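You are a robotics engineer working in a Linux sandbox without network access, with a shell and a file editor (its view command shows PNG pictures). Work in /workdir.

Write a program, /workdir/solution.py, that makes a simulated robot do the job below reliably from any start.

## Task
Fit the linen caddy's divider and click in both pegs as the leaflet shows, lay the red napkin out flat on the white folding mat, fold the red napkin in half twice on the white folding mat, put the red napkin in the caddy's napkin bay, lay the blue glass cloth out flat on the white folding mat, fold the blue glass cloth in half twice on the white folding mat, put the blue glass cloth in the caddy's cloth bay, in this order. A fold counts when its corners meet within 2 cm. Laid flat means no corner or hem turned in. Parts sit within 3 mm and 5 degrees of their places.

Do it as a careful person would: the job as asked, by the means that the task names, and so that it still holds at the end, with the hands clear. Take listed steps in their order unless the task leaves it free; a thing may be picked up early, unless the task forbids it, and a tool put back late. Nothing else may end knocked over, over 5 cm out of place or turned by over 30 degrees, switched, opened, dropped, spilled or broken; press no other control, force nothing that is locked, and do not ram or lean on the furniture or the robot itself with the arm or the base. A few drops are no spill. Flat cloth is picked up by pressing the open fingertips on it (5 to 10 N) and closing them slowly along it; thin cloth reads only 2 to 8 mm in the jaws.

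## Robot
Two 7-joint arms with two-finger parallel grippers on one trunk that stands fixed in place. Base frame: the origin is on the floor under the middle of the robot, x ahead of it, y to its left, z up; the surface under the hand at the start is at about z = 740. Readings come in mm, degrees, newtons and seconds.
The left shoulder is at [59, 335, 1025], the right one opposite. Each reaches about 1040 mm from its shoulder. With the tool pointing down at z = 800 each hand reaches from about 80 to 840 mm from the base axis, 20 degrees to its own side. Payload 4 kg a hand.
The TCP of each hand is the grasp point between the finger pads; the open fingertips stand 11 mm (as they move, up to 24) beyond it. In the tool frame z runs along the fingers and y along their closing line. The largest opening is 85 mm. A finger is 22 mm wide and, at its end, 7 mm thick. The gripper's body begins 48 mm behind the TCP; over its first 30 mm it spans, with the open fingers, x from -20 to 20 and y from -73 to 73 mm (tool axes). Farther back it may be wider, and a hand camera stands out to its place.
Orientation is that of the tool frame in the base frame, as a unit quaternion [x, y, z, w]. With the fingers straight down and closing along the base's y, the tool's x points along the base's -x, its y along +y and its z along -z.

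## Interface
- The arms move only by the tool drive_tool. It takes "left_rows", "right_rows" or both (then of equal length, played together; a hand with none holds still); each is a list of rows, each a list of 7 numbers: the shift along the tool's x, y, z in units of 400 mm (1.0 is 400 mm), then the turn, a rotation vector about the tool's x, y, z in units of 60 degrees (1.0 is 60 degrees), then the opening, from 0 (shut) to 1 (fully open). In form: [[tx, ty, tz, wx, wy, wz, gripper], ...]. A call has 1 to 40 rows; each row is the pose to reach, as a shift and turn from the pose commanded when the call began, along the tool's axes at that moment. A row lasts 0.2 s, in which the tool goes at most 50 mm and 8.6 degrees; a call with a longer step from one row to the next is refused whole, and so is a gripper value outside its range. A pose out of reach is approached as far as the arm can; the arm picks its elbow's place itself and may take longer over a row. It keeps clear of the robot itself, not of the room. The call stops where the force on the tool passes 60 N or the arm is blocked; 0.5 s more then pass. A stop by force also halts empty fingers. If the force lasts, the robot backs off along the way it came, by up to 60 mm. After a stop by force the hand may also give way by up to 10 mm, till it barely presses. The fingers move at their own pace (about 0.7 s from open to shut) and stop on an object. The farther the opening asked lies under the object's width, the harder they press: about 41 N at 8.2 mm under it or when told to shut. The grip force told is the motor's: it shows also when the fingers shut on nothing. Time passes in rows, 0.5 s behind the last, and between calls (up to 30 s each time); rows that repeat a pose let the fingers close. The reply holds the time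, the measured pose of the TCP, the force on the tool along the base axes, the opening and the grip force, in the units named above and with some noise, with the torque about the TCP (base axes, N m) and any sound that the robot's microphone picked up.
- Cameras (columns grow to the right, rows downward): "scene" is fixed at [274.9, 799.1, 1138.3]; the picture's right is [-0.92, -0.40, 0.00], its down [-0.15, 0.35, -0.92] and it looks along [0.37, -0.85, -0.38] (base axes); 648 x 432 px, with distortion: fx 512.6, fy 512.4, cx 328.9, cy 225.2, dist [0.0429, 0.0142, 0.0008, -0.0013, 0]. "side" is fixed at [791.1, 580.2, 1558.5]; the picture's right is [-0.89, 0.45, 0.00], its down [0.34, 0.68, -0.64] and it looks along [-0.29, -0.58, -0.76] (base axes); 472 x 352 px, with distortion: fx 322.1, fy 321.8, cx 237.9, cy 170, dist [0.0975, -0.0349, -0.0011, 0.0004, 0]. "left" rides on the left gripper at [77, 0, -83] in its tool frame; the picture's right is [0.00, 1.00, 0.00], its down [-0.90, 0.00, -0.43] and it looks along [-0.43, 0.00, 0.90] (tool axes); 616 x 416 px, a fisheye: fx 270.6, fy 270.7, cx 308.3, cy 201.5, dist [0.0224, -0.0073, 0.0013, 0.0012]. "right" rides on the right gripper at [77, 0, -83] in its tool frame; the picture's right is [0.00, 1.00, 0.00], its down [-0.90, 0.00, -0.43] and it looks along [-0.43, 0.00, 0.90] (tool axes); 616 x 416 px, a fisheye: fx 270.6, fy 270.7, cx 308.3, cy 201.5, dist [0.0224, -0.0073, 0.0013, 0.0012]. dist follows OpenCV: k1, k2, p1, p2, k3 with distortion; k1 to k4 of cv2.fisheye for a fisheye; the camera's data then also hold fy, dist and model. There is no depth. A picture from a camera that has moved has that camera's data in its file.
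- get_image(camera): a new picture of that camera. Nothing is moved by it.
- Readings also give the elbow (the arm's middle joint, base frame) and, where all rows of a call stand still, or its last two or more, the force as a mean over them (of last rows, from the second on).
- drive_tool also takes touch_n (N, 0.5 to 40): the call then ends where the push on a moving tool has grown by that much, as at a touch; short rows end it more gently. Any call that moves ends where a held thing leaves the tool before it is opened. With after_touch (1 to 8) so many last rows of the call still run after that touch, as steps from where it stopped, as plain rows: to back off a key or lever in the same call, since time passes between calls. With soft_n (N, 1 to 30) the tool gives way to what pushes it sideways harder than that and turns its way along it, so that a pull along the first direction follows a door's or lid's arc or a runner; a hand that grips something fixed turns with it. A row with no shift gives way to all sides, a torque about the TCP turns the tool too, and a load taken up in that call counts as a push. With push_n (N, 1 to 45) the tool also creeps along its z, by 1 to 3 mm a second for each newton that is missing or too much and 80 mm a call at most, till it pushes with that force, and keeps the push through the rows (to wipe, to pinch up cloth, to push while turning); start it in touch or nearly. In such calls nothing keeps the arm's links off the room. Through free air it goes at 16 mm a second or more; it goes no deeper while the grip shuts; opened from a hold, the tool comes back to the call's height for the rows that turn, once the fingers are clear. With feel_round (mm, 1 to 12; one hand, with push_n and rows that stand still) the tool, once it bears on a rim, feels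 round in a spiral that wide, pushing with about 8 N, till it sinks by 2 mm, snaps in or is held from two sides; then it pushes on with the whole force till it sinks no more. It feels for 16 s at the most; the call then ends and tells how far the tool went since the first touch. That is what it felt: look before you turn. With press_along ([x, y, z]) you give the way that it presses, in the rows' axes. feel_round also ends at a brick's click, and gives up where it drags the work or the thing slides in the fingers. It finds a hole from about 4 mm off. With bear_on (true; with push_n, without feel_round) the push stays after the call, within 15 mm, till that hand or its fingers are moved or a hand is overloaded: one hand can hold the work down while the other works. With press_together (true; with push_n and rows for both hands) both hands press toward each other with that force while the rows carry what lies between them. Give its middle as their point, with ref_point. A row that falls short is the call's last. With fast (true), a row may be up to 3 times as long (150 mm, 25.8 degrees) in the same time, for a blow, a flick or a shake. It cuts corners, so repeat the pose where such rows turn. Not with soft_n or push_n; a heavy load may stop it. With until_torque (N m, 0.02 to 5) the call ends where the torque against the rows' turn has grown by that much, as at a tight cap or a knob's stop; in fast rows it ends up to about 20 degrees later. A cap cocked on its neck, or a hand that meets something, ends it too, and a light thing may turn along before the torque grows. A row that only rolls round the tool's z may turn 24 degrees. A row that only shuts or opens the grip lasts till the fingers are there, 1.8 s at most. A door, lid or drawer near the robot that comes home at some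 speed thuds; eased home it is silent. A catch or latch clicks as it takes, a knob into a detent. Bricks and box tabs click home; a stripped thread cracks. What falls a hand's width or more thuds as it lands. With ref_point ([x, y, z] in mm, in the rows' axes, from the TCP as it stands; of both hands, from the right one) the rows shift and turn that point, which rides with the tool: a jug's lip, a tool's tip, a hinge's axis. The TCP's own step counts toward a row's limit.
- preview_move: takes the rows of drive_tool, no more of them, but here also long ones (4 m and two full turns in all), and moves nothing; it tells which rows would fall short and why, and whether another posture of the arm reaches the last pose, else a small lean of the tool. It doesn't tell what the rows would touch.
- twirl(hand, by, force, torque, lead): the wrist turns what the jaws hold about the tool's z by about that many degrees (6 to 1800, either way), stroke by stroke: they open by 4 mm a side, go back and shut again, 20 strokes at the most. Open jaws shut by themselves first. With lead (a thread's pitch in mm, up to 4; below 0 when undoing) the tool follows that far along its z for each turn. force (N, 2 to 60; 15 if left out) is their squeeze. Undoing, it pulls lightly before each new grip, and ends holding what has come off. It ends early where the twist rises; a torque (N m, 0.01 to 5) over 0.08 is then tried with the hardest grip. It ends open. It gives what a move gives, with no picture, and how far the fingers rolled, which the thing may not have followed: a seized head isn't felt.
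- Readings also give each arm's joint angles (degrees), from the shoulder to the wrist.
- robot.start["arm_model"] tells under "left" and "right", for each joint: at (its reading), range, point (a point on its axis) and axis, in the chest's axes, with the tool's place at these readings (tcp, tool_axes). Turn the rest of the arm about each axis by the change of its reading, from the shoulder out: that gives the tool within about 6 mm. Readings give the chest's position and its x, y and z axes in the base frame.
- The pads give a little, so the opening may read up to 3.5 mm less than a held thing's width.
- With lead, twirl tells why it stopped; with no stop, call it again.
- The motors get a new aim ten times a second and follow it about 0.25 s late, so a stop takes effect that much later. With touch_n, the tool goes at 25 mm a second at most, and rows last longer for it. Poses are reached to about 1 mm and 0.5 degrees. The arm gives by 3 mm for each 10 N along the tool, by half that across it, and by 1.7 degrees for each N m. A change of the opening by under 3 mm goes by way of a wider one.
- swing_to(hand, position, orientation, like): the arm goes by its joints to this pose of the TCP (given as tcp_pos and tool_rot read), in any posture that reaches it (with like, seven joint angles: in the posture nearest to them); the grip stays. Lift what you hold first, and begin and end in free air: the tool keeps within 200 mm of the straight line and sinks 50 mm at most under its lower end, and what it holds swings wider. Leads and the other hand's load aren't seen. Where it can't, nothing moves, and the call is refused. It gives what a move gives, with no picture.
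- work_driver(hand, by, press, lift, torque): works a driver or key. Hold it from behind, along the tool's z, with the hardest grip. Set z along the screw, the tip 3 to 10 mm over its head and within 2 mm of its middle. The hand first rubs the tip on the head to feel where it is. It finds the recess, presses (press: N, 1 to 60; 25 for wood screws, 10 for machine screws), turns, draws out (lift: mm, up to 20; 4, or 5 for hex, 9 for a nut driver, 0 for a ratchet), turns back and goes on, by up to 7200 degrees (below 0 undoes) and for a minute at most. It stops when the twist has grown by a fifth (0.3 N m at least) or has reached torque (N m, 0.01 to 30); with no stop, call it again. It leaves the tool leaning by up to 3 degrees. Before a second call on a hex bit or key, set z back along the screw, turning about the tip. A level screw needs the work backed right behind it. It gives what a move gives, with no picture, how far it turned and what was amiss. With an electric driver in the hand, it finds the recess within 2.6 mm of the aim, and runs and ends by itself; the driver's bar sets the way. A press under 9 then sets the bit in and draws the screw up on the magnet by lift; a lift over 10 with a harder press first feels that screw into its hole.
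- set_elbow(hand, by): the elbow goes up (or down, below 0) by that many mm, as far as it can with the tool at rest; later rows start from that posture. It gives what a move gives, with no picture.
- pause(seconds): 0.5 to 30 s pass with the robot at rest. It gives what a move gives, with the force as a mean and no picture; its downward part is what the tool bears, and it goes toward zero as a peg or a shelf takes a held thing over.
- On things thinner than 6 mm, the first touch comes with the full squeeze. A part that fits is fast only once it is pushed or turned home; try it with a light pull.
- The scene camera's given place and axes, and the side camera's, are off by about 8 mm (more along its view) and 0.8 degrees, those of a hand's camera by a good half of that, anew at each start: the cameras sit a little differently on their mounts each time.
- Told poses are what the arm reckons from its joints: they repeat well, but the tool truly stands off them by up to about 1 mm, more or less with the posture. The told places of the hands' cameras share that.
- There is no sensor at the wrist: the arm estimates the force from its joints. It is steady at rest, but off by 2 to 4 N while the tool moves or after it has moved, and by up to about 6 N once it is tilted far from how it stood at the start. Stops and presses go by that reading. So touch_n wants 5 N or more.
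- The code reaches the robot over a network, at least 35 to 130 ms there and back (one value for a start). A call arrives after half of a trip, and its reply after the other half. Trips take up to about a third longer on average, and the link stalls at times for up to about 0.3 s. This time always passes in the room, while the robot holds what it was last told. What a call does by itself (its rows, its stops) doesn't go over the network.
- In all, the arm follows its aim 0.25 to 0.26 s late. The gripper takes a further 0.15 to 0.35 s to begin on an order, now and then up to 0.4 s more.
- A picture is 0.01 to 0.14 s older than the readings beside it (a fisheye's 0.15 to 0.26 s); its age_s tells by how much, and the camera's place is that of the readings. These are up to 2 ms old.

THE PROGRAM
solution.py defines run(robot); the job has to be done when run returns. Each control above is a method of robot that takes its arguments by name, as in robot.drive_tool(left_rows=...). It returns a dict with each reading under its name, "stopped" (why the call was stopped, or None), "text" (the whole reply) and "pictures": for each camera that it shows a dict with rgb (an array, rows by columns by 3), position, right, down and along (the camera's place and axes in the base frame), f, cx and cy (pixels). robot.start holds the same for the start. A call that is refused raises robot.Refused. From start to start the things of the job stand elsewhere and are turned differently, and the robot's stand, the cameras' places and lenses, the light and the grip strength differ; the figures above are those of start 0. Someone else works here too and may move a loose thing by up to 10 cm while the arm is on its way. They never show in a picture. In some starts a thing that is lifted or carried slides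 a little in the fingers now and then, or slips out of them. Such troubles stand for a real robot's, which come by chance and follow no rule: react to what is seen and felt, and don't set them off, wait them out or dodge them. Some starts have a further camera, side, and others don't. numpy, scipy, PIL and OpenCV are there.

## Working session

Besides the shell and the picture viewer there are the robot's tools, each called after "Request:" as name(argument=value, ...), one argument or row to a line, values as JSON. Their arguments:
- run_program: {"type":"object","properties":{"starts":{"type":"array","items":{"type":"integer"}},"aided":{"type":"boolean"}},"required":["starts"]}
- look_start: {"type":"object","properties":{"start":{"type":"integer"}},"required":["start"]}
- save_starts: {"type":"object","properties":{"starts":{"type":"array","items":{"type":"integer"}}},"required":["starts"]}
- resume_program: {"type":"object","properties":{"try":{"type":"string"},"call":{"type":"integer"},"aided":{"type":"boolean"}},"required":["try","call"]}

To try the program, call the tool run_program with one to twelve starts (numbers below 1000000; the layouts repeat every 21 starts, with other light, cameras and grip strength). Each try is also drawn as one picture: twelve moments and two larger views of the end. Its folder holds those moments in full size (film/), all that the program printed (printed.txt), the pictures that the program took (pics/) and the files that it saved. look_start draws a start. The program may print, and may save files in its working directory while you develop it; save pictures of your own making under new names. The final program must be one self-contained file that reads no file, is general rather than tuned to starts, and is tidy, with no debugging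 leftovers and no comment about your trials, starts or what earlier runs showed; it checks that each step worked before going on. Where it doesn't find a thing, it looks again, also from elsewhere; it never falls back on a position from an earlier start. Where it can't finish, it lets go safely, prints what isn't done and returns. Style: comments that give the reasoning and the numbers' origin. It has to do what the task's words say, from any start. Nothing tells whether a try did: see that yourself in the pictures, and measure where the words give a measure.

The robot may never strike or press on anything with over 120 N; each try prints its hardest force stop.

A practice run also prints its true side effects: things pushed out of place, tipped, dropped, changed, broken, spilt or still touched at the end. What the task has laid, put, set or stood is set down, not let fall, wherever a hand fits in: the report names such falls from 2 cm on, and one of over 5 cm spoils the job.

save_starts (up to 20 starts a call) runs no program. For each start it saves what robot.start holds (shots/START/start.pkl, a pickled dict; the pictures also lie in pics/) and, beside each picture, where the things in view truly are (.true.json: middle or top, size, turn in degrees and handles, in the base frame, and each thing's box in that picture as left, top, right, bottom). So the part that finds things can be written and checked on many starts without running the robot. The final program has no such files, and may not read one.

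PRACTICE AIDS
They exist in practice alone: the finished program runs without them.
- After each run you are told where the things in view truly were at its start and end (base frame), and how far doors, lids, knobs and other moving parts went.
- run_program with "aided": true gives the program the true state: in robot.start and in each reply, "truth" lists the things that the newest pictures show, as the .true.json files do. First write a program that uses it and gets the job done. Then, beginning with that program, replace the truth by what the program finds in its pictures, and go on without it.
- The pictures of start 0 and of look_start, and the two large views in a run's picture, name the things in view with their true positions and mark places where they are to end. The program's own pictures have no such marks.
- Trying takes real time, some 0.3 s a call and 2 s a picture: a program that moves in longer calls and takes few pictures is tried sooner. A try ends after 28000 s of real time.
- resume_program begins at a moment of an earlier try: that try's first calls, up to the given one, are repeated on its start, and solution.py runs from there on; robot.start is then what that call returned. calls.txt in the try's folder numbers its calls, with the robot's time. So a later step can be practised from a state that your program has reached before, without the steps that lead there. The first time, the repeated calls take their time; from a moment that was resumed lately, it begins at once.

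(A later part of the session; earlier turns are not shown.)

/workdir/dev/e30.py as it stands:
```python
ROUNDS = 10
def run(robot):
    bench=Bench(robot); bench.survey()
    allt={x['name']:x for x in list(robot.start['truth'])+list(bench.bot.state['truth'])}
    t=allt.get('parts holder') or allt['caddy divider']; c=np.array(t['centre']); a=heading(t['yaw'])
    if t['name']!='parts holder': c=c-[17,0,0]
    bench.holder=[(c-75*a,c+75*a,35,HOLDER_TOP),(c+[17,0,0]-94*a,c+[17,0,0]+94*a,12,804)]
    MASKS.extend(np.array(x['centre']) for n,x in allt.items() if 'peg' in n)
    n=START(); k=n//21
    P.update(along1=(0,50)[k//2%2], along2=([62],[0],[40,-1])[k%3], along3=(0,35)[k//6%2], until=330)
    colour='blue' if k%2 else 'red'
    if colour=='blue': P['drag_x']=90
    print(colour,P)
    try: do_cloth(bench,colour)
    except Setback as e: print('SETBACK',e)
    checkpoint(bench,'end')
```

```bash
cd /workdir; wc -l src/*.py dev/devhead.py dev/e30.py
```

```text
   118 src/10_geometry.py
   331 src/20_motion.py
   168 src/30_eyes.py
   183 src/40_find.py
    84 src/50_bench.py
   193 src/60_parts.py
   104 src/70_outline.py
   209 src/75_hands.py
   284 src/80_cloth.py
   141 src/85_fold.py
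   118 dev/devhead.py
    16 dev/e30.py
  1949 total
```

```bash
cd /workdir; cat src/10_geometry.py src/20_motion.py
```

```text
import collections
import itertools

import numpy as np
import cv2
from scipy import ndimage, optimize
from scipy.spatial.transform import Rotation

HANDS = ('left', 'right')
UP = np.array([0.0, 0.0, 1.0])


# ---------------------------------------------------------------- geometry

def unit(v):
    v = np.asarray(v, float)
    return v / (np.linalg.norm(v, axis=-1, keepdims=True) + 1e-12)


def heading(degrees):
    """Level unit vector; 0 is straight ahead, 90 is the robot's left."""
    return np.array([np.cos(np.radians(degrees)), np.sin(np.radians(degrees)), 0.0])


def bearing(v):
    return float(np.degrees(np.arctan2(v[1], v[0])))


def wrap(degrees, period=360.0):
    return (degrees + period / 2) % period - period / 2


def at(point, z):
    return np.array([point[0], point[1], z], float)


def grid(*values):
    return np.stack(np.meshgrid(*values, indexing='ij'), -1).reshape(-1, len(values)).astype(float)


def length(v):
    return np.linalg.norm(v, axis=-1)


def angle(a, b):
    return np.degrees(np.arccos(np.clip((unit(a) * unit(b)).sum(-1), -1, 1)))


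def turn(axis, degrees):
    cross, radians = np.cross(np.eye(3), unit(axis)), np.radians(degrees)[..., None, None]
    return np.eye(3) + np.sin(radians) * cross + (1 - np.cos(radians)) * (cross @ cross)


def tool(yaw, lean=0.0):
    """Tool axes with the fingers down and the camera on the side `yaw`.

    `lean` swings the fingertips toward that side. It turns about the closing line, so both
    fingertips stay at one height."""
    return turn(UP, yaw) @ turn([0, 1, 0], -lean) @ np.diag([1.0, -1.0, -1.0])


def leaning(yaw, lean):
    """Like tool(), with the fingertips swung along a level vector whose length is in degrees."""
    return Rotation.from_rotvec(np.radians(np.cross(lean, UP))).as_matrix() @ tool(yaw)


def yaw_and_lean(axes):
    """The inverse of leaning()."""
    level = at(axes[:, 2], 0)
    lean = unit(level) * np.degrees(np.arctan2(np.linalg.norm(level), -axes[2, 2]))
    return bearing(Rotation.from_rotvec(np.radians(np.cross(UP, lean))).apply(axes[:, 0])), lean


def project(cam, points):
    """Pixels at which a camera shows points of the base frame."""
    d = np.asarray(points, float) - cam['position']
    x, y, z = d @ cam['right'], d @ cam['down'], d @ cam['along']
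    k = cam['dist']
    if cam['model'] == 'fisheye':
        r = np.hypot(x, y) + 1e-9
        t = np.arctan2(r, z)
        t2 = t * t
        s = t * (1 + t2 * (k[0] + t2 * (k[1] + t2 * (k[2] + t2 * k[3])))) / r
        u, v = x * s, y * s
    else:
        z = np.maximum(z, 1e-3)
        x, y = np.clip(x / z, -2, 2), np.clip(y / z, -2, 2)
        r2 = x * x + y * y
        s = 1 + r2 * (k[0] + r2 * (k[1] + r2 * k[4]))
        u = x * s + 2 * k[2] * x * y + k[3] * (r2 + 2 * x * x)
        v = y * s + k[2] * (r2 + 2 * y * y) + 2 * k[3] * x * y
    return np.stack([cam['f'] * u + cam['cx'], cam['fy'] * v + cam['cy']], -1)


def rays(cam, pixels):
    """Unit directions in the base frame along which pixels look."""
    pixels = np.asarray(pixels, float)
    flat = pixels.reshape(-1, 2)
    x, y = (flat[:, 0] - cam['cx']) / cam['f'], (flat[:, 1] - cam['cy']) / cam['fy']
    k = cam['dist']
    if cam['model'] == 'fisheye':
        r = np.hypot(x, y) + 1e-12
        t = r
        for _ in range(6):
            t2 = t * t
            t = r / (1 + t2 * (k[0] + t2 * (k[1] + t2 * (k[2] + t2 * k[3]))))
        d = np.stack([np.sin(t) * x / r, np.sin(t) * y / r, np.cos(t)], -1)
    else:
        q = cv2.undistortPoints(np.stack([x, y], -1)[:, None], np.eye(3), np.array(k, float))[:, 0]
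        d = unit(np.c_[q, np.ones(len(q))])
    return (d @ np.array([cam['right'], cam['down'], cam['along']])).reshape(*pixels.shape[:-1], 3)


def on_level(cam, pixels, z):
    """Where pixels meet the level plane at height z."""
    d = rays(cam, pixels)
    return cam['position'] + d * ((z - cam['position'][2]) / np.minimum(d[..., 2], -1e-3))[..., None]


# ---------------------------------------------------------------- arms

TIP = 23.5  # the fingertips' distance beyond the TCP at openings up to 40 mm
CAMERA = np.array([77.0, 0.0, -83.0])  # a hand camera's place in its tool frame


class Setback(Exception):
    """A step went wrong; the hands let go, and it is tried again from a new look."""


def clearance(place, axes, opening, obstacles):
    """The least distance from the hand to obstacles, given as (one end, other end, radius, top)."""
    gap = opening / 2
    sections = [(11, gap, TIP), (11, gap + 7, TIP), (11, gap + 8, 10), (12, gap + 9, 2), (12, gap + 10, -5), (16, gap + 18, -12),
                (18, gap + 22, -20), (19, gap + 27, -33), (20, gap + 32, -48), (20, 0, -48), (38, 45, -78), (38, 0, -78)]
    points = np.array([(a * x, b * y, z) for x, y, z in sections for a in (-1, 1) for b in (-1, 1)]
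                      + [CAMERA + (x, y, z) for x in (-14, 14) for y in (-20, 20) for z in (-14, 14)])
    points = points @ np.swapaxes(axes, -1, -2) + place[..., None, :]
    least = np.full(place.shape[:-1], np.inf)
    for one, other, radius, top in obstacles:
        line, offsets = (other - one)[:2], (points - one)[..., :2]
        share = np.clip(offsets @ line / (line @ line + 1e-9), 0, 1)
        beside = length(offsets - share[..., None] * line) - radius
        least = np.minimum(least, np.maximum(beside, points[..., 2] - top).min(-1))
    return least


class ArmModel:
    """The joint chain of robot.start['arm_model'], used to judge reach and to name postures."""

    def __init__(self, model, chest, chest_axes):
        axes = np.array(chest_axes, float).T
        self.points = np.array(model['point']) @ axes.T + chest
        self.axes = unit(np.array(model['axis']) @ axes.T)
        self.rest = np.array(model['at'], float)
        self.limits = np.array(model['range'], float)
        self.tcp = axes @ model['tcp'] + chest
        self.tool = axes @ np.array(model['tool_axes']).T
        self.shoulder = at(self.points[0], self.points[1][2])
        self.upper = np.linalg.norm(self.points[3] - self.points[1])
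        self.fore = np.linalg.norm(self.points[5] - self.points[3])
        self.hand = np.linalg.norm(self.tcp - self.points[5])

    def forward(self, angles):
        """Tool place, tool axes and Jacobian (mm and radians) at these joint angles."""
        rot, shift, points, axes = np.eye(3), np.zeros(3), [], []
        steps = Rotation.from_rotvec(self.axes * np.radians(angles - self.rest)[:, None]).as_matrix()
        for point, axis, step in zip(self.points, self.axes, steps):
            points.append(rot @ point + shift)
            axes.append(rot @ axis)
            shift = shift + rot @ (point - step @ point)
            rot = rot @ step
        tcp = rot @ self.tcp + shift
        return tcp, rot @ self.tool, np.r_[np.cross(axes, tcp - np.array(points)).T, np.array(axes).T]

    def posture(self, place, axes):
        """Elbow-up joint angles for a pose: the posture with the most room to every joint limit."""
        way = bearing(place - self.hand * axes[:, 2] - self.shoulder)
        angles = np.array([way * self.axes[0][2], 40.0, 0.0, 80.0, 0.0, 50.0, 0.0])
        weight = np.array([1, 1, 1, 300, 300, 300.0])
        for _ in range(60):
            tcp, rot, jacobian = self.forward(angles)
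            miss = np.r_[place - tcp, Rotation.from_matrix(axes @ rot.T).as_rotvec()] * weight
            if np.linalg.norm(miss) < 0.5:
                break
            jacobian = jacobian * weight[:, None]
            jacobian[:, 2] = 0  # the upper arm doesn't roll, which keeps the elbow on top
            step = np.degrees(jacobian.T @ np.linalg.solve(jacobian @ jacobian.T + 400 * np.eye(6), miss))
            angles = np.clip(angles + step * min(1, 25 / np.abs(step).max()), *self.limits.T)
        return angles

    def elbow(self, wrist):
        """Where the elbow is when it stays on top."""
        span, line = length(wrist - self.shoulder)[..., None], unit(wrist - self.shoulder)
        along = np.clip((self.upper ** 2 - self.fore ** 2 + span ** 2) / (2 * span), -self.upper, self.upper)
        return self.shoulder + along * line + np.sqrt(self.upper ** 2 - along ** 2) * unit(UP - line[..., 2:] * line)

    def wrist(self, place, axes):
        """The wrist's place and the angles of its three joints, the first of them without its sign."""
        wrist = place - self.hand * axes[..., 2]
        forearm = wrist - self.elbow(wrist)
        hinge = np.cross(axes[..., 2], forearm)
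        return (wrist, angle(hinge, np.cross(wrist - self.shoulder, UP)), angle(forearm, axes[..., 2]),
                np.degrees(np.arctan2((hinge * axes[..., 0]).sum(-1), (hinge * axes[..., 1]).sum(-1))))

    def slack(self, place, axes):
        """How comfortably poses are reached, in mm (a degree counts as 3 mm); below 0 they aren't."""
        wrist, twist, bend, roll = self.wrist(place, axes)
        span, trunk = length(wrist - self.shoulder), np.hypot(wrist[..., 0], np.maximum(wrist[..., 2] - self.shoulder[2], 0))
        ahead = ((self.elbow(wrist) - self.shoulder) * unit((wrist - self.shoulder) * [1, 1, 0])).sum(-1)
        # The elbow's limit of 145 degrees leaves a span of 245 mm, an upright upper arm and a straight
        # wrist are singular, and the two roll joints end at 175 degrees.
        return np.minimum.reduce([self.upper + self.fore - 10 - span, span - 265, trunk - 200, ahead - 50, 3 * (112 - bend),
                                  3 * (bend - 20), 3 * (160 - np.abs(roll)), 3 * (120 - twist)])

    def balls(self, place, axes):
        """The arm at a pose as balls (x, y, z, radius): fingers, knuckles, camera, hand and links."""
        hand = np.array([(0, 20, 10, 14), (0, -20, 10, 14), (0, 32, -35, 22), (0, -32, -35, 22), (*CAMERA, 25)]
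                        + [(0, 0, -z, 45) for z in range(100, 311, 70)], float)
        hand[:, :3] = hand[:, :3] @ axes.T + place
        elbow = self.elbow(hand[-1, :3])
        links = np.r_[np.linspace(hand[-1, :3], elbow, 6), np.linspace(elbow, self.shoulder, 7)]
        return np.r_[hand, np.insert(links, 3, 48, axis=1)]

    def outward(self, place):
        return unit(at(np.asarray(place) - self.shoulder, 0))

    def unwound(self, yaw, place):
        """A yaw as the last joint has to reach it: its dead zone is with the camera toward the shoulder."""
        way = bearing(self.outward(place))
        return way + wrap(yaw - way)

    def eased(self, points, axes, ahead=0.0):
        """These axes, leaned as little as it takes to bring the spot `ahead` of the TCP to all of the points."""
        leans = np.arange(-48, 49, 4.0)
        turned = turn(np.cross(self.outward(points[-1]), UP), leans) @ axes
        slack = np.min([self.slack(point - ahead * turned[..., 2], turned) for point in points], 0)
        return turned[np.argmax(np.minimum(slack, 5) - 0.2 * np.abs(leans))]

    def easy(self, point, yaw, ahead=0.0, liked=0.0):
        """The pose nearest to upright that brings the spot `ahead` of the TCP to a point with room to spare."""
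        def pose(lean):
            axes = leaning(yaw, lean * self.outward(point))
            return point - ahead * axes[:, 2], axes
        return pose(max(np.arange(-45, 66, 3.0), key=lambda a: min(self.slack(*pose(a)), 25) - 0.1 * abs(a - liked)))


class Robot:
    """The robot's controls in terms of poses in the base frame; openings are in mm."""

    FULL = 85.0

    def __init__(self, robot):
        self.api = robot
        self.state = dict(robot.start)
        chest = np.array(self.state['chest position'], float)
        self.arm = {h: ArmModel(self.state['arm_model'][h], chest, self.state['chest axes']) for h in HANDS}
        self.asked = {h: min(self.FULL, self.opening(h)) for h in HANDS}
        self.empty = {h: 0.0 for h in HANDS}  # what the jaws read when shut on nothing

    def place(self, hand):
        return np.array(self.state[hand + '_tcp_pos'], float)

    def axes(self, hand):
        return Rotation.from_quat(self.state[hand + '_tool_rot']).as_matrix()

    def opening(self, hand):
        return float(self.state[hand + '_opening'])

    def force(self, hand):
        return np.array(self.state[hand + '_contact_force'], float)

    def tips(self, hand):
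        return self.place(hand) + TIP * self.axes(hand)[:, 2]

    def gap(self, left, right):
        """The room between the two arms at these poses."""
        a, b = self.arm['left'].balls(*left[:2]), self.arm['right'].balls(*right[:2])
        return (length(a[:, None, :3] - b[:, :3]) - a[:, 3:] - b[:, 3]).min()

    def note(self, reply):
        self.state.update(reply)
        return reply

    def pause(self, seconds):
        return self.note(self.api.pause(seconds=seconds))

    def picture(self, camera):
        return self.note(self.api.get_image(camera=camera))['pictures'][camera]

    def rows(self, paths):
        """drive_tool's rows for lists of (place, axes, opening), for one hand or both together."""
        rows = {}
        for hand, path in paths.items():
            place, axes = self.place(hand), self.axes(hand)
            rows[hand + '_rows'] = [[*(axes.T @ (p - place) / 400).tolist(),
                                     *(np.degrees(Rotation.from_matrix(axes.T @ r).as_rotvec()) / 60).tolist(),
                                     float(np.clip((width or 0) / self.FULL, 0, 1))] for p, r, width in path]
        return rows

    def reaches(self, paths):
        """Whether the robot itself finds that these poses can be passed in turn."""
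        reply = self.api.preview_move(**self.rows(paths))
        if 'every row is in reach' not in reply['text']: print('  PREVIEW', reply['text'][:260].replace('\n', ' | '))  #DEV
        return 'every row is in reach' in reply['text']

    def drive(self, paths, **options):
        reply = self.note(self.api.drive_tool(**self.rows(paths), **options))
        self.asked.update({hand: path[-1][2] for hand, path in paths.items()})
        reply['short'] = any('out of reach' in key for key in reply)
        if reply['short']: print('SHORT', [(k, v) for k, v in reply.items() if 'out of reach' in k], {h[0]: np.round(reply[h + '_joint angles']).astype(int).tolist() for h in paths})  #DEV
        return reply

    @staticmethod
    def between(start, goal, count, arm=None):
        """Rows from one pose to the next. The yaw goes the short way, or as the last joint of `arm` allows."""
        (yaw0, lean0), (yaw1, lean1) = yaw_and_lean(start[1]), yaw_and_lean(goal[1])
        if arm is None or abs(wrap(yaw1 - yaw0)) < 30:
            yaw1 = yaw0 + wrap(yaw1 - yaw0)
        else:
            yaw0, yaw1 = arm.unwound(yaw0, start[0]), arm.unwound(yaw1, goal[0])
        return [(start[0] + (goal[0] - start[0]) * s, leaning(yaw0 + (yaw1 - yaw0) * s, lean0 + (lean1 - lean0) * s),
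                 goal[2]) for s in np.arange(1, count + 1) / count]

    @staticmethod
    def longest_row(start, rows, step):
        """The longest of these rows as a share of what a row may be (8.6 degrees, less a margin)."""
        return max(max(np.linalg.norm(b[0] - a[0]) / step, np.degrees(Rotation.from_matrix(a[1].T @ b[1]).magnitude()) / 8.2)
                   for a, b in zip([start] + rows, rows))

    def go(self, ways, step=45.0, rest=0, **options):
        """Move through waypoints (place, axes, opening) on straight lines; None keeps a value.

        Two hands pass their waypoints together. `rest` rows stand still at the end."""
        now = {h: self.pose(h) for h in ways}
        legs = []
        for leg in zip(*ways.values()):
            now = {h: tuple(old if new is None else new for old, new in zip(now[h], point))
                   for h, point in zip(ways, leg)}
            legs.append(now)
        while True:
            now = first = {h: self.pose(h) for h in ways}
            rows = []
            for index, goals in enumerate(legs):
                count = 1
                while True:
                    part = {h: self.between(now[h], goals[h], count) for h in ways}
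                    excess = max(self.longest_row(now[h], part[h], step) for h in ways)
                    if excess <= 1:
                        break
                    count = int(np.ceil(count * excess))
                rows += [(index, {h: part[h][k] for h in ways}) for k in range(count)]
                now = goals
            rows += rows[-1:] * rest
            # A call has 40 rows at most, and a turn vector is unique only below 180 degrees.
            count = next((k for k, (_, row) in enumerate(rows[:40]) if any(
                Rotation.from_matrix(first[h][1].T @ row[h][1]).magnitude() > np.radians(170) for h in ways)), 40)
            reply = self.drive({h: [row[h] for _, row in rows[:count]] for h in ways}, **options)
            if reply['stopped'] and ('touch_n' not in options or 'left the tool' in reply['stopped']):
                raise Setback(reply['stopped'])
            if reply['short'] and any(np.linalg.norm(self.place(h) - legs[-1][h][0]) > 6 for h in ways):
                raise Setback('a pose is out of reach')
            if count >= len(rows) or reply['stopped'] or reply['short']:
                return reply
            legs = legs[rows[count][0]:]

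    def move(self, hand, place=None, axes=None, opening=None, **options):
        place = None if place is None else np.asarray(place, float)
        return self.go({hand: [(place, axes, opening)]}, **options)

    def pose(self, hand):
        return self.place(hand), self.axes(hand), self.asked[hand]

    def route(self, hand, goal, level):
        """Waypoints up to a level, across and down to a goal, leaned as little as the arm's reach demands."""
        arm, start = self.arm[hand], self.pose(hand)
        goal = tuple(old if new is None else new for old, new in zip(start, goal))
        first, last = ((at(place, max(place[2], level)), axes, opening) for place, axes, opening in (start, goal))
        return [(place, arm.eased([place], axes), opening)
                for place, axes, opening in [first] + self.between(first, last, 5, arm)] + [goal]

    def travel(self, goals, rest=0, level=880.0):
        """Take hands to poses (place, axes, opening) over the top of everything on the table."""
        routes = {h: self.route(h, goal, level) for h, goal in goals.items()}
        orders = [[tuple(routes)]] + [[HANDS[:1], HANDS[1:]], [HANDS[1:], HANDS[:1]]] * (len(routes) == 2)

        def room(order):
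            now, least = {h: self.pose(h) for h in HANDS}, 35
            for hands, k in itertools.product(order, range(7)):
                now.update({h: routes[h][k] for h in hands})
                least = min(least, self.gap(now['left'], now['right']))
            return least

        try:
            if any(self.wound(h) for h in routes):
                raise Setback('an arm is wound up')
            for hands in max(orders, key=room):
                self.go({h: routes[h] for h in hands}, rest=rest)
            return
        except Setback as trouble:
            print('travel:', trouble)  #DEV
            if self.state['stopped'] and str(trouble) == self.state['stopped']:
                raise
        # The straight way leads past a joint's end or the other arm, so each arm goes by its joints.
        for hand, route in routes.items():
            if self.place(hand)[2] < level:
                self.drive({hand: [(self.place(hand) + rise * UP, *self.pose(hand)[1:]) for rise in (40, 80, 120)]})
        for hand, route in routes.items():
            if not self.swing(hand, at(route[-2][0], max(route[-2][0][2], level + 60)), route[-2][1]):
                raise Setback('the %s arm finds no way' % hand)
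        self.go({h: route[-1:] for h, route in routes.items()}, rest=rest)

    def wound(self, hand):
        """Whether the shoulder or the wrist has flipped over, which leaves their joints little room."""
        return np.abs(self.state[hand + '_joint angles'])[[0, 2, 4]].max() > 125

    def parked(self, hand):
        """A pose out to the hand's own side, clear of everything that the other arm does."""
        side = 1 if hand == 'left' else -1
        return np.array([470.0, side * 530, 960]), tool(side * 20, 10), None

    def viewing(self, hand, target, height, yaws=None, back=0.0):
        """A pose whose camera looks at a target from `height`, from as little behind it as the arm allows."""
        arm = self.arm[hand]
        way = bearing(arm.outward(target))
        options = []
        for yaw in way + np.arange(-90, 91, 30) if yaws is None else yaws:
            for behind in back + np.arange(0, 1.1 * height, 20):
                # At a lean of 17 degrees, straight down lies in the middle of the picture's free part.
                axes = tool(yaw, 17 + np.degrees(np.arctan2(behind, height)))
                place = target + height * UP - behind * heading(yaw) - axes @ CAMERA
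                options.append((min(arm.slack(place, axes), 20) - 0.05 * behind - 0.02 * abs(wrap(yaw - way)), place, axes))
        return (*max(options, key=lambda option: option[0])[1:], self.FULL)

    def push(self, hand, force, **options):
        """Push straight down from where the hand is."""
        return self.drive({hand: [self.pose(hand)] * 3}, push_n=force,
                          press_along=(self.axes(hand).T @ -UP).tolist(), **options)

    def swing(self, hand, place, axes):
        """Go by the joints into the elbow-up posture; False if the robot finds no way."""
        try:
            self.note(self.api.swing_to(hand=hand, position=[float(v) for v in place],
                                        orientation=Rotation.from_matrix(axes).as_quat().tolist(),
                                        like=self.arm[hand].posture(np.asarray(place, float), axes).tolist()))
        except self.api.Refused as e:
            print('swing refused', e)  #DEV
            return False
        return True
```

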